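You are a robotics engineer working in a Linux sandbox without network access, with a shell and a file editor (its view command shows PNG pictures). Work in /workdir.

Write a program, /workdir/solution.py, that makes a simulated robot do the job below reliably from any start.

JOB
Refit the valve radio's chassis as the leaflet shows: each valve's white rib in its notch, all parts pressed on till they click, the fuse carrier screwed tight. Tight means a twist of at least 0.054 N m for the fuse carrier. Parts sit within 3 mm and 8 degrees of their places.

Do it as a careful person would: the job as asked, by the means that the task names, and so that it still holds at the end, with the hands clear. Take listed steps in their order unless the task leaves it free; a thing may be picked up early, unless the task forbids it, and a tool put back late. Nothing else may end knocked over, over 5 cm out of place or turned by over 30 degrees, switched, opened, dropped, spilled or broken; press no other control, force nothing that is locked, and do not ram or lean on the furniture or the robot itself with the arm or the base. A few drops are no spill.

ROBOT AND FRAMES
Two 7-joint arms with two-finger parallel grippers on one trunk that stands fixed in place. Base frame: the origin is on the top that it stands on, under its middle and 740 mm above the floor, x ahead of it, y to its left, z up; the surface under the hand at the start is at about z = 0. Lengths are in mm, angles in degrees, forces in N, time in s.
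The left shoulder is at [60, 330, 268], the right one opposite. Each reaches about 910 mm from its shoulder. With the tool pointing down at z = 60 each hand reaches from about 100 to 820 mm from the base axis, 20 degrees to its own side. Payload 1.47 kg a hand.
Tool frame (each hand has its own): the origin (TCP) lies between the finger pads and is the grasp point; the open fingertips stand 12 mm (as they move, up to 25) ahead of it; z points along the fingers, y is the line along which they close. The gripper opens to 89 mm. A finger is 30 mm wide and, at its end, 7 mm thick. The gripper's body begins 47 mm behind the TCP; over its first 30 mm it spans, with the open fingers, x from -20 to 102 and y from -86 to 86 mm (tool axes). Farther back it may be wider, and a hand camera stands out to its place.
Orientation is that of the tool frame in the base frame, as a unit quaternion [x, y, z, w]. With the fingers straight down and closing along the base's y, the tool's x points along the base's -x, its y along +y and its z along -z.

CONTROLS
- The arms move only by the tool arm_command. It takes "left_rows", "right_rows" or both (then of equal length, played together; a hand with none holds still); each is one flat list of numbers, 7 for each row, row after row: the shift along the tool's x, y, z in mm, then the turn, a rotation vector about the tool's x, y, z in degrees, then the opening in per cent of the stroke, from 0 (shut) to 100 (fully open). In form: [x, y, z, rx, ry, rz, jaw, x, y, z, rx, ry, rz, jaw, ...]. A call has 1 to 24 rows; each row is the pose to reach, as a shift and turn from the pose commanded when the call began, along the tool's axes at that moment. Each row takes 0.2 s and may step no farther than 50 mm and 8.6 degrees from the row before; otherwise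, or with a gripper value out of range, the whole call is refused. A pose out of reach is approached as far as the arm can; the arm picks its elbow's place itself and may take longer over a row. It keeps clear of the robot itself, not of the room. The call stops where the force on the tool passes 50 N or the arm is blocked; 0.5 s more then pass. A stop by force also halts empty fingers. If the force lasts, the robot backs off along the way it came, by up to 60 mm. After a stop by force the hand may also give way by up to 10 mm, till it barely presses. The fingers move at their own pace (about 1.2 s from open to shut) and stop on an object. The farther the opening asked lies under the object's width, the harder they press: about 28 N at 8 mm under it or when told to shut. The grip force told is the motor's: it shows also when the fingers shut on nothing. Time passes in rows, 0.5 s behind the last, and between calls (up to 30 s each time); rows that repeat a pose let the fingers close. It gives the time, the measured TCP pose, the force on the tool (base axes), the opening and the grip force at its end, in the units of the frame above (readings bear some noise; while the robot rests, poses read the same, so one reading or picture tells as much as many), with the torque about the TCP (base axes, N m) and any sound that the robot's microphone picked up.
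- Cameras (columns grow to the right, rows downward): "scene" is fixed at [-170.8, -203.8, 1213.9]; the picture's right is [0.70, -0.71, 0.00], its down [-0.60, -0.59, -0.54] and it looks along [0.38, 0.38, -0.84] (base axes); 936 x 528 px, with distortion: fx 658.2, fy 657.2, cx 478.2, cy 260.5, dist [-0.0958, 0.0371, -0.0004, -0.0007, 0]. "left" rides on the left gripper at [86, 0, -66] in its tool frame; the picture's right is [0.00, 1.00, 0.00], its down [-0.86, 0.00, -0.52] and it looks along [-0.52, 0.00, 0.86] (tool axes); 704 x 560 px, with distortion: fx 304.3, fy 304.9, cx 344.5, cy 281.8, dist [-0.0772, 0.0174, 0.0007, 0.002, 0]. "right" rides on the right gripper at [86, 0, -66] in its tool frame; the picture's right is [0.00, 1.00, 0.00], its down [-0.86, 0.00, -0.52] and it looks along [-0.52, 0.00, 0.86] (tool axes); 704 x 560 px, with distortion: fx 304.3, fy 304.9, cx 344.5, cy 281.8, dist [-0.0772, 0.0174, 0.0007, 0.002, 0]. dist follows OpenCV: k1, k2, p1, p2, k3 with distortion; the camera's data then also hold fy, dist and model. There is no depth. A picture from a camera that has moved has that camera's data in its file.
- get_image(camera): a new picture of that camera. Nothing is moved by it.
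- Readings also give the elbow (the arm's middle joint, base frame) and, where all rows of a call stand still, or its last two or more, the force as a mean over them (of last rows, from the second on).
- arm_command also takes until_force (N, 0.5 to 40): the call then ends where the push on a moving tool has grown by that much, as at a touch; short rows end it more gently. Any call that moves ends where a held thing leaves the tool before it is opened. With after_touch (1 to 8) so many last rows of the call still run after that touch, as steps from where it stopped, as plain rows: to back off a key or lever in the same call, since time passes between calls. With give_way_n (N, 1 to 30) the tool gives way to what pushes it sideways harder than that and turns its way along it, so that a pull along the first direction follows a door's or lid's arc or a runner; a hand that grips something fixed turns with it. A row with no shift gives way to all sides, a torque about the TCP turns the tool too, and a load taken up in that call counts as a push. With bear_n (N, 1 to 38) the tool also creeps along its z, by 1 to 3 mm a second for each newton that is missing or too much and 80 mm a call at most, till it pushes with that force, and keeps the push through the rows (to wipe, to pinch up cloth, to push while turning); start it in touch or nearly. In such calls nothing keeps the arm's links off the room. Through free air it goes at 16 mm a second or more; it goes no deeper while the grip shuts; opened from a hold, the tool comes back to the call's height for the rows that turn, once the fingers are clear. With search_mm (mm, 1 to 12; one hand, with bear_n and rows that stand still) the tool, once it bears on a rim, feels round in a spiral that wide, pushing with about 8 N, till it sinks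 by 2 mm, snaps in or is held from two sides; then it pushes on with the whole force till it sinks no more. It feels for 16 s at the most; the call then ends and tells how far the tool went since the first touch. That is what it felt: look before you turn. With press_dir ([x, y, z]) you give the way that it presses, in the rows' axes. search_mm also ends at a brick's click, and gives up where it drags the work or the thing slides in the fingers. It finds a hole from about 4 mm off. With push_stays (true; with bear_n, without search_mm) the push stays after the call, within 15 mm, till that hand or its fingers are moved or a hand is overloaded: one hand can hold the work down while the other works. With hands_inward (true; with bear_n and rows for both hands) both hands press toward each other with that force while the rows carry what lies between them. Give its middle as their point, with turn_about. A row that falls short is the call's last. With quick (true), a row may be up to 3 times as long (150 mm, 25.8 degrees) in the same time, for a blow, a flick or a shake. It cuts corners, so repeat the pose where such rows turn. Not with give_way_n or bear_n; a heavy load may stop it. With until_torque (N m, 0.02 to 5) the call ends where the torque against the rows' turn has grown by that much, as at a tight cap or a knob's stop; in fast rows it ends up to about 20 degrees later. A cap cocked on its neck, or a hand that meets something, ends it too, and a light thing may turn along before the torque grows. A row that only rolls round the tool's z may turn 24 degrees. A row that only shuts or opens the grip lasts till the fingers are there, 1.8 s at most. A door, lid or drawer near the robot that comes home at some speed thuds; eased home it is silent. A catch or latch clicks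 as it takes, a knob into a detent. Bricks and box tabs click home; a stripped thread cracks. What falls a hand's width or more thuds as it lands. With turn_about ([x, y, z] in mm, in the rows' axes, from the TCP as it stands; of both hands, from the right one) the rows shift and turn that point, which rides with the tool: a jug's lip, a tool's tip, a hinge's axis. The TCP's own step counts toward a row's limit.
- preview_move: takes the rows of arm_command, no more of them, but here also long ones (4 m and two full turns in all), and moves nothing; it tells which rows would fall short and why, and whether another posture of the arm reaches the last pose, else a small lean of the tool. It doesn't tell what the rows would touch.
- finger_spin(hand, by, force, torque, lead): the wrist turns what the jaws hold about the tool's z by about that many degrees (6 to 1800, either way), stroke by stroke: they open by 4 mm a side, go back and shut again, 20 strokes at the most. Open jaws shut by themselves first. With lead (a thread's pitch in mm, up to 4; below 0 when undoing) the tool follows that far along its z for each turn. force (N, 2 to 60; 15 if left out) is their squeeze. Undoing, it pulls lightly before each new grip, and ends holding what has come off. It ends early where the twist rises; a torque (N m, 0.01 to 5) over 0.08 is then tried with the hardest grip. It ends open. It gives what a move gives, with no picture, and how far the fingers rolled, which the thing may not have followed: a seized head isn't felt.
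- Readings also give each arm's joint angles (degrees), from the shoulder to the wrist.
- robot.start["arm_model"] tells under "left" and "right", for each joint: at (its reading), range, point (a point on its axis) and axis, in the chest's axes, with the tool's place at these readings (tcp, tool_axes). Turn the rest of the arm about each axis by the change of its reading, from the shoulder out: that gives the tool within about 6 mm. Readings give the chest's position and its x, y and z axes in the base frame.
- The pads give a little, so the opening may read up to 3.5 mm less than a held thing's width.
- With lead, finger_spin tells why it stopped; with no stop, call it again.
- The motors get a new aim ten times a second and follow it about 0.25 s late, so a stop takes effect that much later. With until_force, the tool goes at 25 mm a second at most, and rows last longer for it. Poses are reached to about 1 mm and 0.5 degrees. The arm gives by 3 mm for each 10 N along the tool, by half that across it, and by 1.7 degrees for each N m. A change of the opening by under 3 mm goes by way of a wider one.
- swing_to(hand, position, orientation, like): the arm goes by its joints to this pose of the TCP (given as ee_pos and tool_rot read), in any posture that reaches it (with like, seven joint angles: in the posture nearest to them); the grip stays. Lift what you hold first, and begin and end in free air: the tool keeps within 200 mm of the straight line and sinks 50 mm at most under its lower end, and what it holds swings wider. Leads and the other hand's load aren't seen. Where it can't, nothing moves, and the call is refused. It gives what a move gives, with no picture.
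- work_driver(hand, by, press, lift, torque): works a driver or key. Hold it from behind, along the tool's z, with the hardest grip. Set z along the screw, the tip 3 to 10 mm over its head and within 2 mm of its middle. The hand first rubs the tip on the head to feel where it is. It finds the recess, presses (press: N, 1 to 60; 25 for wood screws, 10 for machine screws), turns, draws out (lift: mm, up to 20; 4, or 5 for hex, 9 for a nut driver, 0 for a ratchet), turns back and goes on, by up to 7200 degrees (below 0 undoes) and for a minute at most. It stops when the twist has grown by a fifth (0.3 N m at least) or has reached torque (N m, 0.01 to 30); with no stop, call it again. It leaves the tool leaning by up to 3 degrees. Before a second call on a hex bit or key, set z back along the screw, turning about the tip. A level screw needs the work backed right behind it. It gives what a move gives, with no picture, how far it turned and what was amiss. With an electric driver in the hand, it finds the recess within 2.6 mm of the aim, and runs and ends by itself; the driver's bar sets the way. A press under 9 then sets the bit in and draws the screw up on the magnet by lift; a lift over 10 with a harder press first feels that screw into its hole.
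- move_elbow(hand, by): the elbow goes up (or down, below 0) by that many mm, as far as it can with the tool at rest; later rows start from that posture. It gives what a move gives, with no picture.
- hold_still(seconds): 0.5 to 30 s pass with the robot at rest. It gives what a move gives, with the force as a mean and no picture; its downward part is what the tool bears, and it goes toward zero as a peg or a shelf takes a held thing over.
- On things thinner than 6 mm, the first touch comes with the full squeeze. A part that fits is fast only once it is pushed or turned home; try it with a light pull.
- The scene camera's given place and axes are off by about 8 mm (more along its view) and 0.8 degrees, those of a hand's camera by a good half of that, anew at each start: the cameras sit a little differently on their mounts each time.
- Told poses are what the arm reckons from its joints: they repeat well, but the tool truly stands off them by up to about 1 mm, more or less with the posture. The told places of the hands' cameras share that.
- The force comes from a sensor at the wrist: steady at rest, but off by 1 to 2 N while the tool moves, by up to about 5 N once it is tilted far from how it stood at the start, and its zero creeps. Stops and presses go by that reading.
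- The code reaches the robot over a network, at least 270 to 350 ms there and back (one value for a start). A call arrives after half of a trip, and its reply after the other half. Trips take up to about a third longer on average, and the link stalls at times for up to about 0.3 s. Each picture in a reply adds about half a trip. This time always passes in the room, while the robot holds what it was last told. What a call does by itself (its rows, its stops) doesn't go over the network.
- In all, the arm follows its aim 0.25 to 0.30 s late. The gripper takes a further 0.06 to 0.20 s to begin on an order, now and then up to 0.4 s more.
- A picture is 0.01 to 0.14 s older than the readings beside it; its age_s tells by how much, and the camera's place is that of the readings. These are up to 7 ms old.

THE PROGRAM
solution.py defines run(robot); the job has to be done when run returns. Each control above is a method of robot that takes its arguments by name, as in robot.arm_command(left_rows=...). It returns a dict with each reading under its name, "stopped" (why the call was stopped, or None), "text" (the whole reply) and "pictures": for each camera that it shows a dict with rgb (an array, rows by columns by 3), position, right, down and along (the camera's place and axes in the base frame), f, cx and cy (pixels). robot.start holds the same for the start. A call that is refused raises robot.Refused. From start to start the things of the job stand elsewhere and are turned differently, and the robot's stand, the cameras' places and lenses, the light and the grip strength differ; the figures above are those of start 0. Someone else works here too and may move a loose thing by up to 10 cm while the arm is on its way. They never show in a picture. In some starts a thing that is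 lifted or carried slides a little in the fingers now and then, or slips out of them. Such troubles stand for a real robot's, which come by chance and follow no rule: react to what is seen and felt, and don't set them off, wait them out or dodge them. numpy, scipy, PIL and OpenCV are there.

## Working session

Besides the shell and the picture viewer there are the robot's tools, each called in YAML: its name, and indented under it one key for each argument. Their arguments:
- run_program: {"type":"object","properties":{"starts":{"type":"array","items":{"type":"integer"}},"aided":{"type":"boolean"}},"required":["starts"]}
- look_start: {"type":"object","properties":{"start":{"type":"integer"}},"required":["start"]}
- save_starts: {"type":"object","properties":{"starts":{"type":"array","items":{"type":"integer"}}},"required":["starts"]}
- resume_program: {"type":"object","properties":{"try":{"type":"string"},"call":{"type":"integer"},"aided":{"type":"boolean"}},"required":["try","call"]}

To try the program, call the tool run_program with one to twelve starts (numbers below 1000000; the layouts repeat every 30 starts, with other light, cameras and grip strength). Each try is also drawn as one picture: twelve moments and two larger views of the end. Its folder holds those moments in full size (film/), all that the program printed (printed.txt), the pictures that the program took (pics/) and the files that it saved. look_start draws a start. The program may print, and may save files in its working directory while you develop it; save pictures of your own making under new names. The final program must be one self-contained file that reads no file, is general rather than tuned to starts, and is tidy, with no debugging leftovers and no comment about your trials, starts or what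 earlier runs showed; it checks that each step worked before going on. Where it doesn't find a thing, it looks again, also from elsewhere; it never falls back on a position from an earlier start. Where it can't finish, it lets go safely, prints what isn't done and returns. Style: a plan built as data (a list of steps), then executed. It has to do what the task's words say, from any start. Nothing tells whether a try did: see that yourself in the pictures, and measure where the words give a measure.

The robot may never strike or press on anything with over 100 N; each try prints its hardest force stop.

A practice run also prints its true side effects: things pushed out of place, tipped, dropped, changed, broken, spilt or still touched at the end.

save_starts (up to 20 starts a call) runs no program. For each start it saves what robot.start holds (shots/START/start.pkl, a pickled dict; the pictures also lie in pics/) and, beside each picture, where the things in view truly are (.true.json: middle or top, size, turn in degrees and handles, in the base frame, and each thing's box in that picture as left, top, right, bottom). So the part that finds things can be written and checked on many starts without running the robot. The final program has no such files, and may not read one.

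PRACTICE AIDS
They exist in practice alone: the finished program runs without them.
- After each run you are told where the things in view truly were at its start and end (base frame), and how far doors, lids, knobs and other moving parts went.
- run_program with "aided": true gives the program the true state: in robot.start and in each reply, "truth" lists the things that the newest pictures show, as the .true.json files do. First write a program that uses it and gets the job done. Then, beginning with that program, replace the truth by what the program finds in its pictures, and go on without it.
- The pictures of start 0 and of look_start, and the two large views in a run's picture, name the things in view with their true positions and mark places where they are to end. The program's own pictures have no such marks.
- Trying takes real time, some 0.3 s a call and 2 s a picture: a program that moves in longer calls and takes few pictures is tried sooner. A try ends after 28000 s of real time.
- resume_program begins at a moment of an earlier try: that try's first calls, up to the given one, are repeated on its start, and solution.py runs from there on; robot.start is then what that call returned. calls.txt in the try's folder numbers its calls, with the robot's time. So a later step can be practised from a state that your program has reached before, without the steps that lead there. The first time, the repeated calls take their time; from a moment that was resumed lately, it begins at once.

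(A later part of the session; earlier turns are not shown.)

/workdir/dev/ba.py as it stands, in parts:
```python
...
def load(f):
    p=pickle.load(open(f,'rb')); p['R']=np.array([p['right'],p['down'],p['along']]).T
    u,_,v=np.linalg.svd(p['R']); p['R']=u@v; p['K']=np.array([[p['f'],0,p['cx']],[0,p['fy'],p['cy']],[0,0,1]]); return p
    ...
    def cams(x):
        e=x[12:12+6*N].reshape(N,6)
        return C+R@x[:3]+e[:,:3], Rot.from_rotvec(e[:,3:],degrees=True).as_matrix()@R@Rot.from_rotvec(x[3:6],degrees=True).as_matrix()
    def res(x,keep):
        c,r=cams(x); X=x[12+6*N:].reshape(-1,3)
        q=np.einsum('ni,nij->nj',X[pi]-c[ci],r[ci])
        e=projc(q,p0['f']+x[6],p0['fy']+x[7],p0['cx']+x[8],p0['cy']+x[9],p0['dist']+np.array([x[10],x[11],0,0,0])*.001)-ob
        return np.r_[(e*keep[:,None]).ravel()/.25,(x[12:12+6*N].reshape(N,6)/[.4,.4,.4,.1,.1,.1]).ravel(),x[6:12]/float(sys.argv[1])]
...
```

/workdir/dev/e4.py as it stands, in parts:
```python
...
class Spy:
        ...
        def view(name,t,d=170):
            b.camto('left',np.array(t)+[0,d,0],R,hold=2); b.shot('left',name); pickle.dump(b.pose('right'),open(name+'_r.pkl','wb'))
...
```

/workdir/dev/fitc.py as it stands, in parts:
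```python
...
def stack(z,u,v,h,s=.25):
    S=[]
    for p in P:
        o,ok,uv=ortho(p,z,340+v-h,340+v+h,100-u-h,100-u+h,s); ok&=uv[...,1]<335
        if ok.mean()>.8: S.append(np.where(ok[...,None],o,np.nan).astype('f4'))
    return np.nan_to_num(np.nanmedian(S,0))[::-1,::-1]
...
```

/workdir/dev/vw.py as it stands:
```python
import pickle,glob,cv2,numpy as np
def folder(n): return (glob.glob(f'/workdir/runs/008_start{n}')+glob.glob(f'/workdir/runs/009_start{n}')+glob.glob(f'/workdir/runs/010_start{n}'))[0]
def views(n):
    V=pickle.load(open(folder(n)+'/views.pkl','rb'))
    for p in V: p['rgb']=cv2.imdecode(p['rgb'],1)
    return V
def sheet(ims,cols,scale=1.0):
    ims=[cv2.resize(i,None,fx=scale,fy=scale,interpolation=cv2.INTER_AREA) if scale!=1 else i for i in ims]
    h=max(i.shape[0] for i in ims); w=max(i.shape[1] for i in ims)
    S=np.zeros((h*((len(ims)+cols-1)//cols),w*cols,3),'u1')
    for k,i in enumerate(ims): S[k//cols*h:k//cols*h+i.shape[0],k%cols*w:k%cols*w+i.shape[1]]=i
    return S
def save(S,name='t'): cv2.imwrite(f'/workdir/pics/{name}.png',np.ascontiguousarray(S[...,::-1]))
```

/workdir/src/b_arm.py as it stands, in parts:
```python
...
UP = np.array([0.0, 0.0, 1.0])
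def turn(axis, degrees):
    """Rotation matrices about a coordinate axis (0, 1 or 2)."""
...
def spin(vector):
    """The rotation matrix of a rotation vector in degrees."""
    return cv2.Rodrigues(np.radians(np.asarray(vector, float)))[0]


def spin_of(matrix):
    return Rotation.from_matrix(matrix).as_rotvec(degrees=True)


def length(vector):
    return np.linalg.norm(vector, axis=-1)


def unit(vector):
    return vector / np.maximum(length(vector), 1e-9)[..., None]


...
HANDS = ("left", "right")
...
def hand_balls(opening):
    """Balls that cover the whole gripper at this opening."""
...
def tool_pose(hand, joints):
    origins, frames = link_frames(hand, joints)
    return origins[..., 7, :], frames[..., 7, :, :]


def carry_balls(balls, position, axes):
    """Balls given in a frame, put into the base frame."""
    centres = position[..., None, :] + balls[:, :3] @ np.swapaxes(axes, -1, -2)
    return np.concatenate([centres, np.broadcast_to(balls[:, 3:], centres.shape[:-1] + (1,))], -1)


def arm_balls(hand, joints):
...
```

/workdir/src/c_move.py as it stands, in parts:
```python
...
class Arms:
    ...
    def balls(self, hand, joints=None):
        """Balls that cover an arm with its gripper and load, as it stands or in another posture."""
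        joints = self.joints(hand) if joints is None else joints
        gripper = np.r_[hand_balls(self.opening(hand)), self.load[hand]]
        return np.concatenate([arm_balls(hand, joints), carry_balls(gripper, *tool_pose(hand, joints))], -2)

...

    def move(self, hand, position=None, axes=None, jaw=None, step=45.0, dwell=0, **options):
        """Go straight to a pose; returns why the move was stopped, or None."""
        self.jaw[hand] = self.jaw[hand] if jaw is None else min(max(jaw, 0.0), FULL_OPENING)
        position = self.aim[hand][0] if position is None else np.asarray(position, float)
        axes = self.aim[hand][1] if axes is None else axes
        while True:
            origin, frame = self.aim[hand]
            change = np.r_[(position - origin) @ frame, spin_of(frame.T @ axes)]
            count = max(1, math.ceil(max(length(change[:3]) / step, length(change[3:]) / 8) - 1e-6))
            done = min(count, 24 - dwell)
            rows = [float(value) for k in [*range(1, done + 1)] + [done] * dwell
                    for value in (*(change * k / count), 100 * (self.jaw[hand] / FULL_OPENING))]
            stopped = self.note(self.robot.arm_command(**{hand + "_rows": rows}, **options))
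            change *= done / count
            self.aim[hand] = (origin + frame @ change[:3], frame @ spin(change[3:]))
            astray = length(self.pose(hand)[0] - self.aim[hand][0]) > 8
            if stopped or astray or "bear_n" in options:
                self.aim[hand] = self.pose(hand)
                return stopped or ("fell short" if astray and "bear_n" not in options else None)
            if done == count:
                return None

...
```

View /workdir/pics/t.png

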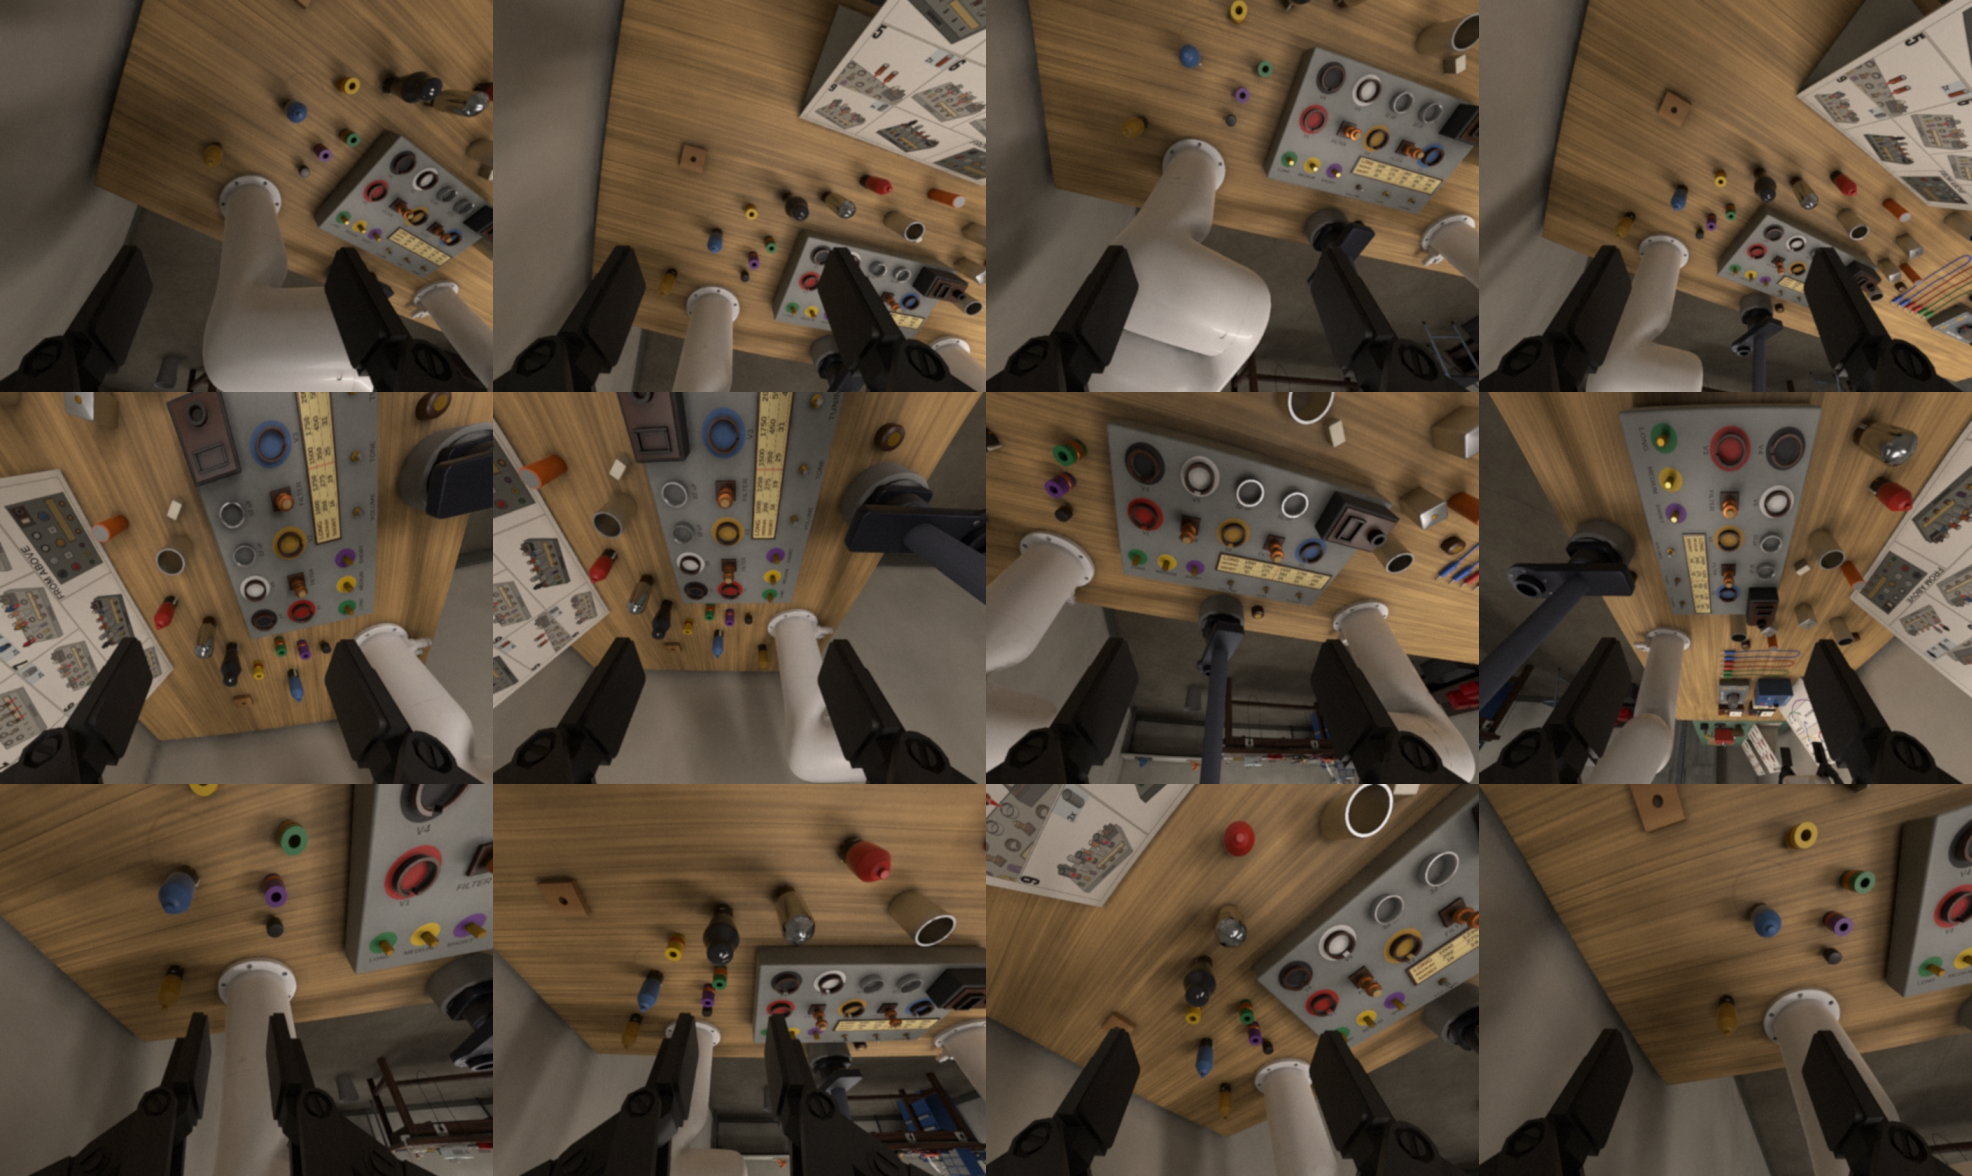

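```bash
cd /workdir; cat > dev/lay.py <<'E'
import sys; sys.path.insert(0,'dev')
from vw import *
import json,re,collections
L={}
for n in range(30):
    V=pickle.load(open(folder(n)+'/views.pkl','rb')); T=[]
    src=[t for p in V for t in (p['truth'] or [])]
    for f in glob.glob(f'shots/{n}/pics/*.true.json'):
        j=json.load(open(f)); src+=j['things'] if isinstance(j,dict) else j
    for t in src:
        if 'centre' in t and not any(t['name']==u['name'] and np.linalg.norm(np.subtract(t['centre'],u['centre']))<5 for u in T): T.append({k:t[k] for k in ('name','centre','size','yaw','tilt')})
    L[n]=T; c=collections.Counter(t['name'] for t in T)
    print(n,len(V),len(T),'knobs',c['brown knob'],'coils',sum(v for k,v in c.items() if 'coil' in k),[k for k in c if not re.search('valve|can|capac|fuse|link|coil|knob|chassis',k)])
json.dump(L,open('dev/layouts.json','w'))
E
python3 dev/lay.py
python3 -c "
import sys; sys.path.insert(0,'dev')
from vw import *
save(sheet([cv2.imread(f'runs/00{8+(n>11)}_start{n}/pics/000_scene.png')[...,::-1] for n in (0,3,7,9,14,16)],3,0.7))
"
```

```text
0 24 18 knobs 0 coils 3 []
1 26 17 knobs 0 coils 2 []
2 26 16 knobs 0 coils 1 []
3 26 17 knobs 0 coils 2 []
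4 26 18 knobs 0 coils 3 []
5 26 16 knobs 0 coils 1 []
6 26 17 knobs 0 coils 2 []
7 25 17 knobs 0 coils 2 []
8 26 16 knobs 0 coils 1 []
9 26 16 knobs 0 coils 1 []
10 26 16 knobs 0 coils 1 []
11 25 18 knobs 0 coils 3 []
12 26 17 knobs 0 coils 2 []
13 26 18 knobs 0 coils 3 []
14 22 20 knobs 2 coils 3 []
15 26 16 knobs 0 coils 1 []
16 25 16 knobs 0 coils 1 []
17 26 17 knobs 0 coils 2 []
18 23 18 knobs 1 coils 2 []
19 25 18 knobs 0 coils 3 []
20 25 16 knobs 0 coils 1 []
21 26 17 knobs 0 coils 2 []
22 26 16 knobs 0 coils 1 []
23 25 18 knobs 0 coils 3 []
24 26 17 knobs 0 coils 2 []
25 25 18 knobs 1 coils 2 []
26 23 20 knobs 3 coils 2 []
27 26 16 knobs 0 coils 1 []
28 25 18 knobs 0 coils 3 []
29 25 17 knobs 0 coils 2 []
```

View /workdir/pics/t.png

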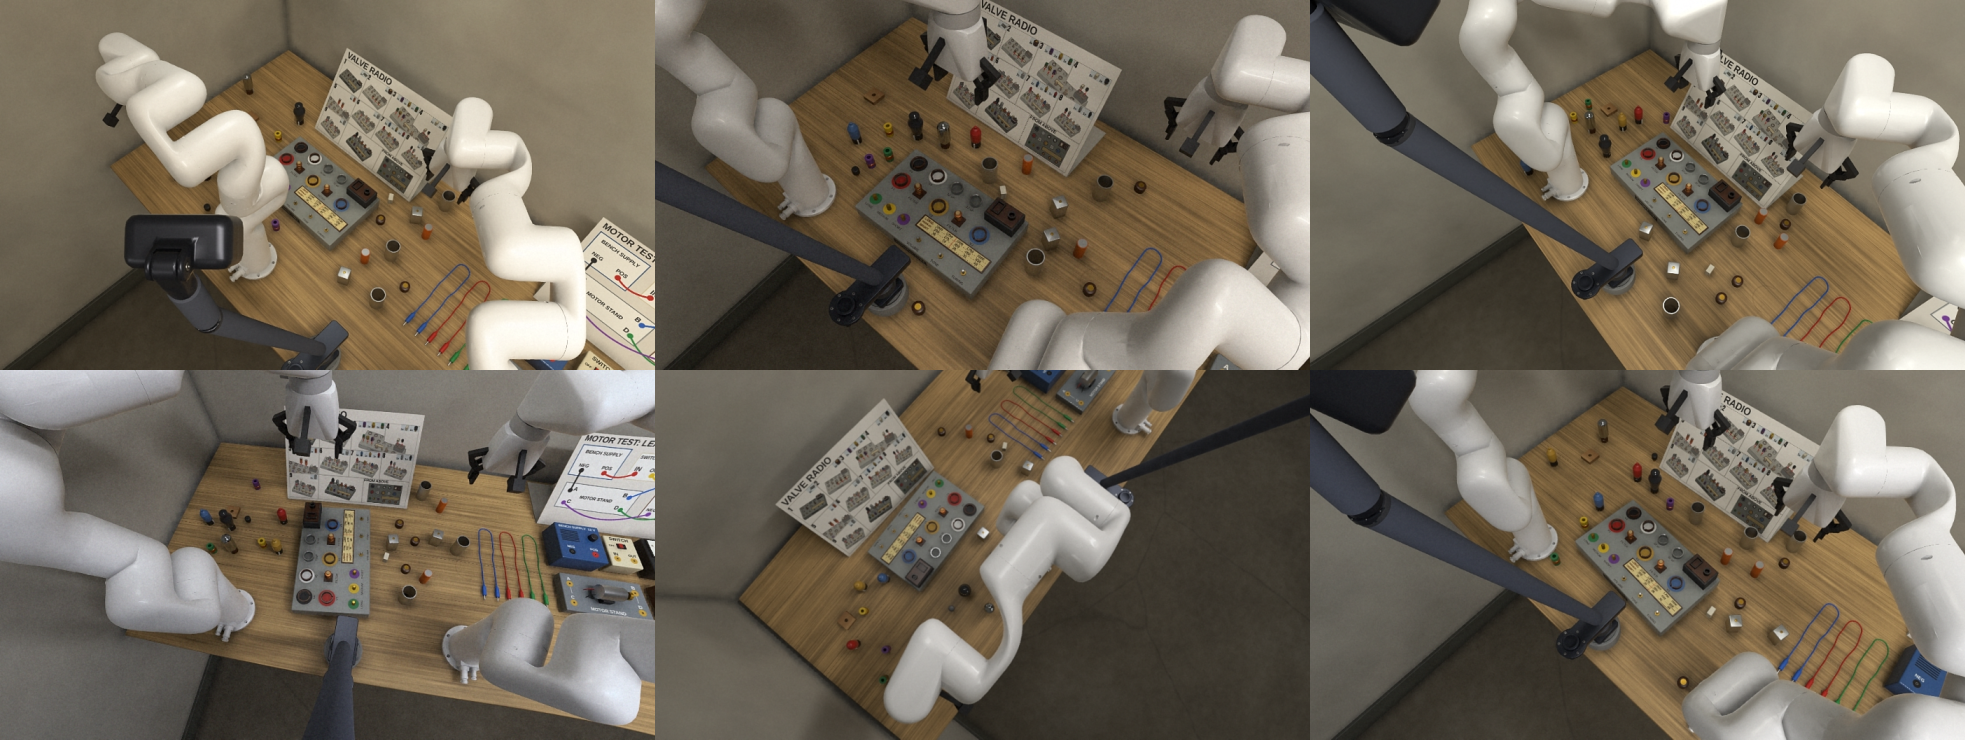

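```bash
cd /workdir; cat > src/d_view.py <<'E'

# ---------------------------------------------------------------- pictures

class View:
    """One picture with its camera, and the balls that may stand in front of things."""

    def __init__(self, camera, picture, screens):
        self.camera, self.rgb = camera, picture["rgb"]
        self.size = np.array(self.rgb.shape[1::-1])
        self.focal, self.centre = np.array([picture["f"], picture["fy"]]), np.array([picture["cx"], picture["cy"]])
        self.lens = np.array(picture["dist"], float)
        axes = np.array([picture["right"], picture["down"], picture["along"]], float).T
        self.told = (np.array(picture["position"], float), Rotation.from_matrix(axes).as_matrix())
        self.position, self.axes = self.told
        self.tone = cv2.GaussianBlur(np.log(self.rgb.astype(np.float32) + 12), (0, 0), 0.6)
        self.screened = self.cover(screens)

    def correct(self, offset):
        """Shift and turn the camera from its told place, in its own axes."""
        self.position, self.axes = self.told[0] + self.told[1] @ offset[:3], self.told[1] @ spin(offset[3:])

    def project(self, points):
        """Pixels of points; what lies behind or far beside the camera lands outside the picture."""
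        local = (points - self.position) @ self.axes
        depth = np.maximum(local[..., 2], np.hypot(local[..., 0], local[..., 1]) / 2.2 + 1e-3)
        x, y = local[..., 0] / depth, local[..., 1] / depth
        k1, k2, p1, p2 = self.lens[:4]
        r2 = x * x + y * y
        radial = 1 + r2 * (k1 + k2 * r2)
        return self.centre + self.focal * np.stack([x * radial + 2 * p1 * x * y + p2 * (r2 + 2 * x * x),
                                                    y * radial + 2 * p2 * x * y + p1 * (r2 + 2 * y * y)], -1)

    def rays(self, pixels):
        flat = ((np.asarray(pixels, float) - self.centre) / self.focal).reshape(-1, 1, 2)
        flat = cv2.undistortPointsIter(flat, np.eye(3), self.lens, None, None, (cv2.TERM_CRITERIA_COUNT, 20, 0))
        return unit(np.c_[flat[:, 0], np.ones(len(flat))] @ self.axes.T).reshape(np.shape(pixels)[:-1] + (3,))

    def on_level(self, pixels, height):
        """Where the pixels' rays meet a level plane."""
        rays = self.rays(pixels)
        return self.position + rays * ((height - self.position[2]) / np.minimum(rays[..., 2], -0.05))[..., None]

    def outline(self, points):
        return cv2.convexHull(self.project(points).astype(np.float32))[:, 0]

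    def cover(self, balls):
        """The pixels that some of the balls cover."""
        mask = np.zeros(self.rgb.shape[:2], np.uint8)
        offsets = balls[:, :3] - self.position
        ahead = offsets @ self.axes[:, 2] > np.maximum(0.3 * length(offsets), 0.7 * balls[:, 3])
        for offset, radius in zip(offsets[ahead], balls[ahead, 3]):
            side = unit(np.cross(offset, self.axes[:, 0] + 0.01))
            rim = circle(1.1 * radius + 1, 0, 12) @ np.array([side, np.cross(unit(offset), side), unit(offset)])
            cv2.fillConvexPoly(mask, self.outline(self.position + offset + rim).round().astype(np.int32), 1)
        return mask

    def clear(self, pixels, margin=3):
        inside = ((pixels > margin) & (pixels < self.size - 1 - margin)).all(-1)
        return inside & (sample(self.screened, pixels) == 0)


def circle(radius, height, count):
    angle = np.linspace(0, 2 * np.pi, count, endpoint=False)
    return np.stack([radius * np.cos(angle), radius * np.sin(angle), np.full(count, float(height))], -1)


def sample(image, pixels):
    """The image's values at any array of pixels."""
    grid = pixels.astype(np.float32).reshape(-1, pixels.shape[-2] if pixels.ndim > 1 else 1, 2)
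    values = cv2.remap(image, grid, None, cv2.INTER_LINEAR, borderMode=cv2.BORDER_REPLICATE)
    return values.reshape(pixels.shape[:-1] + image.shape[2:])


def level_grid(low, high, step, height):
    """Points of a level plane; rows run along y and columns along x."""
    x, y = np.meshgrid(np.arange(low[0], high[0], step), np.arange(low[1], high[1], step))
    return np.stack([x, y, np.full(x.shape, float(height))], -1)


def tone(rgb):
    return np.log(np.asarray(rgb, np.float32) + 12)


def slopes(function, values):
    """A function's value and its derivatives by each of its arguments."""
    middle = function(values)
    return middle, np.stack([(function(values + 0.01 * step) - middle) / 0.01 for step in np.eye(len(values))], -1)


# ---------------------------------------------------------------- the chassis

PLATE_HALF, PLATE_TOP, PLATE_GREY, WOOD = (175.0, 107.5), 45.0, (105, 103, 97), (125, 92, 53)
Patch = namedtuple("Patch", "centre half height colour around")
# The painted patches of the chassis: rectangles have two half sizes, discs a radius.
PATCHES = [Patch((0, 0), PLATE_HALF, PLATE_TOP, PLATE_GREY, (75, 58, 38)),
           Patch((69.5, -40), (96.5, 18), 47.5, (35, 28, 22), PLATE_GREY),
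           Patch((69.5, -40), (92.5, 15), 48, (200, 170, 105), (35, 28, 22)),
           *(Patch(centre, radius, PLATE_TOP, colour, PLATE_GREY) for centre, radius, colour in (
               ((-135, 75), 22.5, (45, 43, 43)), ((-72, 75), 22.5, (175, 168, 160)),
               ((-135, 12), 23.5, (150, 45, 42)), ((-15, 12), 23.5, (140, 98, 35)), ((105, 12), 23.5, (55, 78, 120)),
               ((-148, -62), 15, (55, 108, 65)), ((-103, -62), 15, (175, 143, 35)), ((-58, -62), 15, (103, 58, 128))))]
TRANSFORMER = ((128, 76), (39, 25))


def patch_edge(patch):
    """Points along a patch's edge, with the outward direction at each."""
    if np.isscalar(patch.half):
        outward = circle(1, 0, int(1.2 * patch.half))
        return (*patch.centre, patch.height) + patch.half * outward, outward
    points, outward = [], []
    for axis, sign in itertools.product((0, 1), (1, -1)):
        for along in np.linspace(6 - patch.half[1 - axis], patch.half[1 - axis] - 6, int(patch.half[1 - axis] / 5)):
            points.append(np.eye(3)[axis] * sign * patch.half[axis] + np.eye(3)[1 - axis] * along)
            outward.append(np.eye(3)[axis] * sign)
    return (*patch.centre, patch.height) + np.array(points), np.array(outward)


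def chassis_picture(yaw, step, reach):
    """The empty chassis on the table as seen from above, and the pixels that count."""
    spots = level_grid((-reach, -reach), (reach + 1, reach + 1), step, 0) @ turn(2, yaw)
    picture = np.tile(tone(WOOD), spots.shape[:2] + (1,))
    for patch in PATCHES + [Patch(*TRANSFORMER, 0, (50, 36, 30), None)]:
        offsets = spots[..., :2] - patch.centre
        picture[length(offsets) < patch.half if np.isscalar(patch.half)
                else (abs(offsets) < patch.half).all(-1)] = tone(patch.colour)
    return picture, (abs(spots[..., :2]) < np.add(PLATE_HALF, 12)).all(-1)


def hues(tones):
    """Colour apart from brightness, and a little of the brightness."""
    return tones @ np.array([[0.7, 0.4, 0.2], [0, -0.8, 0.2], [-0.7, 0.4, 0.2]], np.float32)


def match_chassis(view):
    """The best match of the chassis in one picture: score, x, y, yaw."""
    step, reach, best = 5.0, 220, (0.0, 0, 0, 0)
    grid = level_grid((-150, -650), (750, 1050), step, PLATE_TOP)
    pixels = view.project(grid)
    seen = view.clear(pixels) & (length(grid - view.position) < 2.4 * view.focal[0])
    if seen.sum() < 2000:
        return best
    picture = hues(sample(cv2.GaussianBlur(view.tone, (0, 0), 1.2), pixels))
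    weight = seen.astype(np.float32)
    picture = (picture - picture[seen].mean(0)) * weight[..., None]
    energy = (picture ** 2).sum(-1)

    def correlate(image, kernel):
        return cv2.matchTemplate(image, kernel, cv2.TM_CCORR)

    for yaw in range(0, 360, 5):
        model, counts = chassis_picture(yaw, step, reach)
        model, counts = hues(model), counts.astype(np.float32)
        model = (model - model[counts > 0].mean(0)) * counts[..., None]
        area = np.maximum(correlate(weight, counts), 1)
        sums = [(correlate(picture[..., c], counts), correlate(weight, model[..., c])) for c in range(3)]
        joint = correlate(picture, model) - sum(a * b for a, b in sums) / area
        spread = correlate(energy, counts) - sum(a * a for a, _ in sums) / area
        score = joint / np.sqrt(np.maximum(spread, 5) * (model ** 2).sum())
        row, column = np.unravel_index(score.argmax(), score.shape)
        best = max(best, (score[row, column], *(grid[row, column, :2] + reach), yaw))
    return best


class Chassis:
    """The chassis' place and the hand cameras' seats on their mounts, refined by every picture of it."""

    MOUNT = np.array([4, 4, 4, 0.4, 0.4, 0.4])
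    ARM_ERROR = np.array([0.5, 0.5, 0.4, 0.1, 0.1, 0.1])
    SLOTS = {"left": slice(0, 6), "right": slice(6, 12)}

    def __init__(self):
        self.state = np.zeros(16)
        self.spread = np.diag(np.r_[self.MOUNT, self.MOUNT, np.ones(4)] ** 2)
        edges = [patch_edge(patch) for patch in PATCHES]
        self.points, self.outward = (np.concatenate(each) for each in zip(*edges))
        self.contrast = np.concatenate([np.tile(tone(patch.around) - tone(patch.colour), (len(points), 1))
                                        for patch, (points, _) in zip(PATCHES, edges)])

    def guess(self, x, y, yaw):
        self.state[12:] = x, y, 0, yaw
        self.spread[12:], self.spread[:, 12:] = 0, 0
        self.spread[12:, 12:] = np.diag(np.array([6, 6, 0.3, 2]) ** 2)

    @property
    def yaw(self):
        return self.state[15]

    def place(self, points):
        """Points given in the chassis' frame, in the base frame."""
        return self.state[12:15] + np.asarray(points, float) @ turn(2, self.yaw).T

    def mount(self, camera):
        return self.state[self.SLOTS[camera]] if camera in HANDS else np.zeros(6)

    def fit(self, view):
        """Refine by the edges in a hand's picture; returns how many edge points were due and how many fit."""
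        links = np.zeros((10, 22))
        links[:6, self.SLOTS[view.camera]] = links[:6, 16:] = np.eye(6)
        links[6:, 12:16] = np.eye(4)
        prior = np.r_[self.state, np.zeros(6)]
        spread = np.zeros((22, 22))
        spread[:16, :16], spread[16:, 16:] = self.spread, np.diag(self.ARM_ERROR ** 2)

        def pixels_at(values, points=self.points):
            view.correct(values[:6])
            return view.project(values[6:9] + points @ turn(2, values[9]).T)

        state = prior
        doubt = np.sqrt(np.diag(links @ spread @ links.T))
        for window in (12, 9, 6, 4, 3, 2, 2)[0 if doubt.max() > 2.5 else 2:]:
            pixels, rates = slopes(pixels_at, links @ state)
            along = pixels_at(links @ state, self.points + np.cross(UP, self.outward)) - pixels
            across = pixels_at(links @ state, self.points + self.outward) - pixels
            normals = unit(along[:, ::-1] * (1, -1))
            normals *= np.sign((normals * across).sum(-1))[:, None]
            due = view.clear(pixels, window + 2) & ((normals * across).sum(-1) > 0.3)
            if due.sum() < 40:
                view.correct(self.mount(view.camera))
                return int(due.sum()), 0
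            shifts, found = edge_shifts(view.tone, pixels, normals, self.contrast, window)
            found &= due
            rates, start = np.einsum("ni,nij->nj", normals, rates)[found] @ links, state
            for _ in range(4):
                misses = shifts[found] - rates @ (state - start)
                weights = 1 / (0.4 + window / 10) ** 2 / (1 + (misses / (0.2 * window + 0.1)) ** 2)
                information = np.linalg.inv(spread) + rates.T @ (weights[:, None] * rates)
                state = prior + np.linalg.solve(information, rates.T @ (weights * (shifts[found] + rates @ (start - prior))))
        good = int((abs(misses) < 0.8).sum())
        if good < max(40, 0.45 * due.sum()):
            view.correct(self.mount(view.camera))
            return int(due.sum()), 0
        self.state, self.spread = state[:16], np.linalg.inv(information)[:16, :16]
        view.correct((links @ state)[:6])
        return int(due.sum()), good


def edge_shifts(tones, pixels, normals, contrast, window):
    """How far along each normal an edge of the expected colour contrast lies, and whether there is one."""
    steps = np.arange(-window - 0.75, window + 0.8, 0.25)
    profile = sample(tones, pixels[:, None] + normals[:, None] * steps[:, None])
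    change = profile[:, 6:] - profile[:, :-6]
    wanted = (change * unit(contrast)[:, None]).sum(-1)
    strength = wanted - 0.7 * np.sqrt(np.maximum((change ** 2).sum(-1) - wanted ** 2, 0))
    peak = strength.argmax(1)
    inner = peak.clip(1, strength.shape[1] - 2)
    before, at, after = (wanted[np.arange(len(peak)), inner + k] for k in (-1, 0, 1))
    fine = (0.5 * (before - after) / np.minimum(before - 2 * at + after, -1e-4)).clip(-2, 2)
    return steps[3:-3][inner] + 0.25 * fine, (peak == inner) & (strength.max(1) > 0.05 * length(contrast))
E
cat > dev/core.py <<'E'
import sys,glob,json,time; sys.path.insert(0,'/workdir/dev')
from vw import *
for f in sorted(glob.glob('/workdir/src/[a-y]_*.py')): exec(compile(open(f).read(),f,'exec'))
np.set_printoptions(precision=2,suppress=True,linewidth=170)
LAY={int(k):v for k,v in json.load(open('/workdir/dev/layouts.json')).items()}
def screens(p): return np.concatenate([np.r_[arm_balls(h,p['joints'][h]),carry_balls(hand_balls(p['opening'][h]),*tool_pose(h,p['joints'][h]))] for h in HANDS])
def mkview(p): return View(p['hand'],p,screens(p))
E
cat > dev/t2.py <<'E'
from core import *
for n in map(int,sys.argv[1:]):
    V=views(n); t=[t for t in LAY[n] if 'chassis' in t['name']][0]; W=[mkview(p) for p in V]
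    t0=time.time(); M=[match_chassis(w) for w in W[:8]]; print(n,t['centre'],t['yaw'],(time.time()-t0)/8); print(np.array(M).T)
    C=Chassis(); i=int(np.argmax([m[0] for m in M])); C.guess(*M[i][1:])
    t0=time.time()
    for w in [W[i]]+W[:i]+W[i+1:]:
        r=C.fit(w); off=np.r_[w.told[1].T@(w.position-w.told[0]),spin_of(w.told[1].T@w.axes)]-C.mount(w.camera)
        print(w.camera[0],r,C.mount(w.camera),C.state[12:],off)
    print((time.time()-t0)/len(W),np.sqrt(np.diag(C.spread)))
E
cd dev; python3 t2.py 3
```

```text
3 [209.0, 23.0, 48.0] -89.0 1.261601209640503
[[  0.51   0.34   0.58   0.42   0.64   0.63   0.6    0.59]
 [205.   200.   210.   200.   205.   210.   210.   205.  ]
 [ 20.    20.    20.    25.    25.    25.    30.    30.  ]
 [270.   270.   270.   270.   270.   270.   270.   270.  ]]
l (350, 190) [ 1.65 -1.98  5.32  0.12 -0.24 -0.12] [207.97  21.72   0.03 270.83] [ 0.03 -0.03  0.05  0.01 -0.02 -0.01]
l (378, 246) [ 3.57 -0.72  5.76  0.06 -0.31 -0.2 ] [206.77  23.48   0.03 270.89] [ 0.03  0.14 -0.14 -0.03 -0.03 -0.  ]
l (245, 142) [ 1.95  0.34  6.6   0.12 -0.07 -0.43] [207.78  23.96   0.03 271.24] [ 0.06 -0.05  0.13  0.06  0.04  0.07]
l (379, 269) [ 1.63  0.76  6.46  0.12 -0.05 -0.51] [208.09  23.92   0.02 271.32] [-0.08  0.34 -0.24 -0.05 -0.02  0.01]
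l (305, 175) [ 1.11  1.21  6.76  0.15  0.02 -0.62] [208.42  24.13   0.01 271.45] [ 0.24  0.1   0.17  0.06  0.02 -0.01]
l (346, 195) [ 1.19  1.11  6.97  0.16  0.05 -0.64] [208.65  23.91  -0.   271.47] [ 0.24 -0.2   0.37  0.05  0.06 -0.03]
l (390, 219) [ 1.14  0.99  7.24  0.16  0.07 -0.62] [208.69  24.13  -0.04 271.47] [ 0.61 -0.19  0.45  0.04  0.08  0.06]
l (390, 216) [ 1.21  1.2   7.31  0.18  0.08 -0.6 ] [208.46  24.16  -0.06 271.45] [ 0.27  0.38 -0.01 -0.    0.11 -0.  ]
l (130, 72) [ 1.23  1.03  7.39  0.15  0.08 -0.6 ] [208.49  24.14  -0.07 271.44] [-0.13 -0.25  0.37 -0.05 -0.04 -0.02]
l (340, 187) [ 1.22  1.06  7.46  0.18  0.08 -0.58] [208.57  24.17  -0.08 271.46] [ 0.35 -0.02  0.32  0.11 -0.07  0.18]
l (251, 139) [ 1.19  1.13  7.46  0.19  0.08 -0.58] [208.54  24.17  -0.08 271.46] [-0.16  0.03 -0.04  0.06 -0.02  0.02]
l (90, 58) [ 1.2   1.07  7.51  0.18  0.06 -0.59] [208.52  24.13  -0.07 271.45] [-0.36 -0.11  0.38 -0.07 -0.13 -0.09]
l (95, 59) [ 1.28  1.    7.54  0.16  0.05 -0.58] [208.49  24.1   -0.07 271.45] [ 0.09 -0.14  0.23 -0.04 -0.1   0.06]
r (386, 285) [ 0.11 -1.42  3.35 -0.16  0.09 -0.39] [208.47  24.11  -0.06 271.44] [ 0.   -0.02  0.03 -0.01  0.01 -0.02]
r (118, 78) [ 0.31 -1.61  3.1  -0.13  0.04 -0.34] [208.46  24.1   -0.05 271.43] [-0.01 -0.13 -0.07  0.04 -0.01  0.05]
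r (115, 92) [-0.02 -1.36  3.07 -0.14 -0.01 -0.44] [208.65  23.98  -0.02 271.48] [-0.54  0.05 -0.06  0.   -0.13 -0.1 ]
r (367, 297) [-0.94 -1.77  2.98 -0.27  0.03 -0.42] [208.68  23.75  -0.02 271.48] [-0.83  0.05  0.05 -0.13 -0.08 -0.06]
r (379, 288) [-0.89 -1.85  2.83 -0.31  0.09 -0.42] [208.75  23.7   -0.02 271.48] [ 0.41  0.14 -0.09 -0.07  0.17  0.04]
r (381, 245) [-1.26 -1.46  3.01 -0.32  0.11 -0.41] [208.89  23.55  -0.04 271.49] [-0.64  0.77  0.27 -0.17 -0.03 -0.03]
r (390, 253) [-1.6  -1.37  2.84 -0.35  0.15 -0.41] [208.9   23.45  -0.05 271.49] [-0.68  0.58 -0.39 -0.11  0.04 -0.07]
r (309, 229) [-1.53 -1.48  2.87 -0.35  0.11 -0.43] [208.92  23.41  -0.07 271.49] [-0.21 -0.38  0.05  0.07 -0.14 -0.06]
r (271, 163) [-1.53 -1.58  2.87 -0.34  0.09 -0.44] [208.95  23.38  -0.06 271.49] [-0.35 -0.59  0.06  0.12 -0.09 -0.08]
r (15, 0) [-1.53 -1.58  2.87 -0.34  0.09 -0.44] [208.95  23.38  -0.06 271.49] [-0.  0. -0. -0. -0.  0.]
r (0, 0) [-1.53 -1.58  2.87 -0.34  0.09 -0.44] [208.95  23.38  -0.06 271.49] [ 0. -0. -0.  0. -0. -0.]
r (39, 0) [-1.53 -1.58  2.87 -0.34  0.09 -0.44] [208.95  23.38  -0.06 271.49] [-0.  0. -0.  0. -0.  0.]
r (0, 0) [-1.53 -1.58  2.87 -0.34  0.09 -0.44] [208.95  23.38  -0.06 271.49] [-0. -0. -0.  0.  0. -0.]
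0.01607186060685378 [0.25 0.33 0.28 0.04 0.04 0.05 0.28 0.32 0.31 0.05 0.05 0.06 0.17 0.16 0.29 0.05]
```

```bash
cd /workdir/dev; cat > t3.py <<'E'
from core import *
R=[]; CAL={}
for n in range(30):
    V=views(n); t=[t for t in LAY[n] if 'chassis' in t['name']][0]; W=[mkview(p) for p in V]
    C=Chassis(); C.guess(t['centre'][0]+3,t['centre'][1]-3,t['yaw']+2)
    order=sorted(range(len(W)),key=lambda i:V[i]['tag']!='chassis')
    rs=[C.fit(W[i]) for i in order]; offs=[]
    st,sp=C.state.copy(),C.spread.copy(); cams=[]
    for i,w in enumerate(W):
        r=C.fit(w); C.state,C.spread=st.copy(),sp.copy(); cams.append((w.position,w.axes))
        if r[1]<100: continue
        offs.append(np.r_[w.told[1].T@(w.position-w.told[0]),spin_of(w.told[1].T@w.axes)]-C.mount(w.camera))
        P=C.place(C.points); px=w.project(P); al=w.project(C.place(C.points+np.cross(UP,C.outward)))-px; ac=w.project(C.place(C.points+C.outward))-px
        nm=unit(al[:,::-1]*(1,-1)); nm*=np.sign((nm*ac).sum(-1))[:,None]; due=w.clear(px,5)&((nm*ac).sum(-1)>.5)
        s,f=edge_shifts(w.tone,px,nm,C.contrast,3)
        J=np.stack([((w.project(C.place(C.points+e))-px)*nm).sum(-1) for e in np.eye(3)]+[(nm*ac).sum(-1)],-1)
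        R.append((due,f,s,J))
    CAL[n]=dict(state=st,cams=cams)
    print(n,st[12:]-[*t['centre'][:2],0,t['yaw']],st[:6],st[6:12],'rej',[r for r in rs if r[0]>60 and not r[1]],np.std(offs,0))
pickle.dump(CAL,open('cal.pkl','wb'))
idx=np.concatenate([[k]*len(patch_edge(p)[0]) for k,p in enumerate(PATCHES)])
for k,p in enumerate(PATCHES):
    m=[(idx==k)&d&f for d,f,s,J in R]; s=np.concatenate([r[2][a] for r,a in zip(R,m)]); J=np.concatenate([r[3][a] for r,a in zip(R,m)])
    if not np.isscalar(p.half):
        o=np.concatenate([C.outward[a] for a in m]); J=np.c_[J[:,:3],J[:,3]*abs(o[:,0]),J[:,3]*abs(o[:,1])]
    J=np.c_[J,np.ones(len(J))]
    r=least_squares(lambda x:J@x-s,np.zeros(J.shape[1]),loss='cauchy',f_scale=.4)
    print(p.centre,p.half,len(s)/sum(((idx==k)&r[0]).sum() for r in R),r.x,np.median(abs(s)),np.median(abs(r.fun)),(abs(r.fun)<.8).mean())
E
time python3 t3.py
```

```text
0 [ 1.37 -0.2  -0.24  0.1 ] [ 3.2  -0.05  1.18 -0.24 -0.08 -0.2 ] [ -1.66  -6.63 -11.45  -0.04   0.51   0.38] rej [] [0.39 0.33 0.25 0.07 0.09 0.06]
1 [-0.1  -0.9  -0.03 -0.16] [ 5.68  0.39 -4.21  0.   -0.12 -0.26] [-0.35 -2.53  3.25  0.36 -0.05  0.39] rej [] [0.33 0.35 0.41 0.09 0.1  0.06]
2 [-0.88  0.32 -0.11  0.08] [ 1.    6.18 -1.57 -0.19 -0.19  0.17] [-0.3  -2.69 10.19  0.12 -0.22 -0.33] rej [] [0.57 0.4  0.33 0.1  0.09 0.06]
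3 [-0.13  0.39 -0.05  0.48] [ 1.45  0.94  7.61  0.19  0.09 -0.59] [-2.24 -1.72  2.52 -0.38  0.2  -0.4 ] rej [] [0.43 0.41 0.28 0.08 0.09 0.06]
4 [-0.85  0.37 -0.19  0.08] [ -2.68   1.47 -13.05  -0.38  -0.33   0.36] [-2.14  3.77 -6.04 -0.02  0.02 -0.44] rej [] [0.56 0.49 0.4  0.08 0.12 0.05]
5 [-0.01 -1.45 -0.06 -0.19] [ 2.24 -1.    1.63 -0.14 -0.25  0.38] [-3.62  2.75  4.19 -0.29  0.11 -0.1 ] rej [] [0.47 0.54 0.38 0.08 0.1  0.04]
6 [-0.65 -0.46 -0.12 -0.01] [ 3.07  4.19 -1.08 -0.08 -0.12 -0.74] [-0.54  1.98 -9.3   0.16  0.1  -0.32] rej [(63, 0)] [0.63 0.43 0.39 0.08 0.1  0.08]
7 [ 0.45 -1.43  0.25 -0.25] [-0.47  3.02 10.25 -0.35  0.16  0.03] [ 0.41 -4.61  3.21 -0.45  0.21  0.03] rej [] [0.5  0.61 0.58 0.12 0.15 0.07]
8 [-0.42  0.14 -0.05  0.06] [ 2.11  3.23  5.96  0.19  0.13 -0.19] [ 0.32 -3.67  2.16 -0.26 -0.03 -0.04] rej [(70, 0)] [0.35 0.3  0.35 0.08 0.09 0.05]
9 [-1.08 -0.82 -0.19  0.29] [  1.39   6.54 -10.61   0.27   0.12   0.42] [-4.12  0.79 -7.51  0.07 -0.28 -0.13] rej [(111, 0), (203, 0), (64, 0)] [0.5  0.4  0.39 0.1  0.1  0.08]
10 [-0.2  -0.6  -0.06 -0.12] [ 3.08  0.51 -2.72 -0.12 -0.06 -0.14] [-0.69 -1.73 -2.01 -0.14 -0.19 -0.35] rej [] [0.6  0.46 0.31 0.07 0.08 0.05]
11 [ 0.18 -0.85 -0.16 -0.66] [ 2.84 11.78 -6.37  0.31 -0.38  0.5 ] [-1.68  1.22 -0.94 -0.01 -0.24  0.11] rej [(121, 0)] [0.43 0.43 0.43 0.09 0.08 0.07]
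12 [-0.11 -0.62  0.14  0.03] [-2.41  1.32  0.64 -0.7  -0.02 -0.75] [-1.68  0.55 -2.22  0.14  0.55 -0.06] rej [] [0.48 0.3  0.29 0.08 0.09 0.05]
13 [ 0.33  0.47 -0.09 -0.14] [-1.67 -1.58  1.72  0.26  0.15  0.05] [-0.14 -1.45  7.77  0.16  0.31  0.47] rej [] [0.4  0.45 0.27 0.08 0.07 0.07]
14 [ 1.13 -0.1  -0.21  0.1 ] [-0.37  4.41  4.38  0.02 -0.17 -0.07] [ 3.76 -0.86 -4.55 -0.08  0.03  0.14] rej [(76, 0)] [0.42 0.34 0.27 0.07 0.07 0.07]
15 [ 0.77 -0.15 -0.05  0.29] [-1.4   0.7  -2.19  0.02  0.27  0.42] [ 1.79  4.09 -0.69  0.31  0.01 -0.32] rej [] [0.42 0.34 0.26 0.09 0.08 0.07]
16 [-1.3   0.56 -0.11  0.18] [ 2.07 -5.15 -7.68 -0.46  0.   -0.32] [-3.21  4.    0.72 -0.14 -0.14 -0.02] rej [] [0.39 0.42 0.31 0.07 0.07 0.07]
17 [-0.39 -0.8  -0.01 -0.35] [ 0.1  -5.28 -1.23 -0.04 -0.37 -0.17] [ 0.57  0.35 -1.59 -0.45  0.21 -0.31] rej [] [0.44 0.38 0.23 0.07 0.09 0.06]
18 [-0.49  1.55 -0.21  0.1 ] [-1.58 -3.05 -1.54 -0.65  0.35  0.02] [ 2.57  0.46 -3.63  0.2   0.02 -0.2 ] rej [] [0.41 0.3  0.31 0.07 0.06 0.05]
19 [-0.51 -0.47 -0.03  0.53] [ -2.37   1.12 -16.77  -0.19  -0.26  -0.46] [7.85 0.38 0.81 0.14 0.34 0.5 ] rej [] [0.46 0.36 0.28 0.07 0.1  0.06]
20 [-0.46 -0.62  0.05 -0.16] [  1.1    4.22 -11.63  -0.     0.19  -0.11] [-1.79  1.27  3.4   0.51  0.09  0.08] rej [(156, 0)] [0.47 0.3  0.29 0.09 0.08 0.07]
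21 [-0.79 -0.78  0.02  0.11] [-0.2  -0.01 -7.88 -0.07 -0.11 -0.39] [-2.01  0.92 -4.11 -0.01  0.23  0.16] rej [] [0.68 0.57 0.49 0.09 0.07 0.05]
22 [-0.9  -0.28  0.39  0.  ] [ 0.29  1.    4.88 -0.37  0.15  0.08] [-1.1   0.67  6.26 -0.06  0.43 -0.21] rej [] [0.43 0.36 0.3  0.07 0.08 0.05]
23 [-1.01 -0.9   0.12  0.02] [ 4.69 -3.3   5.06 -0.15  0.16  0.02] [-1.51 -1.17 -6.59 -0.24  0.05  0.  ] rej [] [0.51 0.42 0.37 0.12 0.11 0.06]
24 [-0.14 -1.34  0.08  0.18] [-1.54 -2.67  2.77 -0.32  0.22  0.29] [-0.92  4.61 -9.22  0.08 -0.58  0.38] rej [] [0.41 0.44 0.37 0.09 0.1  0.06]
25 [ 0.4   0.4  -0.21  0.  ] [-1.33 -1.57 -3.28 -0.21  0.01  0.06] [-3.78  4.46  2.88  0.01  0.12 -0.25] rej [] [0.35 0.37 0.28 0.07 0.08 0.05]
26 [ 0.07  2.1  -0.22  0.17] [ 0.79  2.45 -2.5  -0.8   0.27  0.32] [ 3.29  4.73  4.43  0.44 -0.13 -0.59] rej [] [0.43 0.39 0.36 0.07 0.08 0.06]
27 [ 0.33  0.08 -0.27 -0.15] [-0.42 -0.02 -2.74  0.2   0.07 -0.07] [-1.26 -3.19 -5.7   0.15 -0.27  0.64] rej [] [0.46 0.32 0.32 0.08 0.08 0.05]
28 [-0.35 -0.71 -0.04 -0.61] [-2.86  1.19  0.75  0.16 -0.06  0.53] [-0.43  2.68  5.73 -0.45 -0.09  0.06] rej [] [0.48 0.45 0.39 0.07 0.11 0.06]
29 [0.27 0.73 0.08 0.  ] [ 1.33  0.99 -2.29  0.48  0.54 -0.2 ] [ 2.58  0.06  7.36 -0.26  0.55 -0.23] rej [] [0.39 0.37 0.3  0.08 0.06 0.06]
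(0, 0) (175.0, 107.5) 0.8629748423556108 [ 0.17 -0.11 -1.32 -0.5  -0.47  0.09] 0.6807038187980652 0.3940276080829026 0.7537862506637001
(69.5, -40) (96.5, 18) 0.9826181423139598 [ 0.24 -0.1  -0.6  -0.48 -0.48  0.85] 0.4106369763612747 0.21809958259985218 0.9657771747323987
(69.5, -40) (92.5, 15) 0.9864145875303476 [ 0.26 -0.08 -0.    0.37  0.32  0.08] 0.36238448321819305 0.16676811580447992 0.9610913280268119
(-135, 75) 22.5 0.9750421884714451 [-0.15  0.16  0.15  0.1  -0.35] 0.3536767400801182 0.18950869160977518 0.9099107305520131
(-72, 75) 22.5 0.845130214711405 [ 0.05  0.12  0.17 -0.04  0.17] 0.1784985587000847 0.15722064303321084 0.9704404945904173
(-135, 12) 23.5 0.9784638060923682 [-0.13 -0.05  0.17  0.1  -0.39] 0.34261220693588257 0.17944176663085978 0.9309565654029626
(-15, 12) 23.5 0.9036307599789521 [ 0.04 -0.02  0.59 -0.35 -0.14] 0.5219479352235794 0.32409395319627 0.8638216454537893
(105, 12) 23.5 0.8958350052162748 [ 0.23  0.02  0.53  0.1  -0.2 ] 0.32488562911748886 0.22253415406929594 0.8976081698468154
(-148, -62) 15 0.9713863514239656 [-0.14 -0.26  0.15  0.17 -0.47] 0.37270115315914154 0.18850165231615473 0.9643202876503941
(-103, -62) 15 0.9809454012458776 [-0.01 -0.25  0.27  0.21 -0.81] 0.6642555445432663 0.24088240583321735 0.9548001494209937
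(-58, -62) 15 0.9149360553795612 [ 0.1  -0.23  0.19  0.09 -0.75] 0.75 0.1975959522362219 0.9426776096434983
real	0m38.005s
user	0m37.769s
sys	0m0.644s
```

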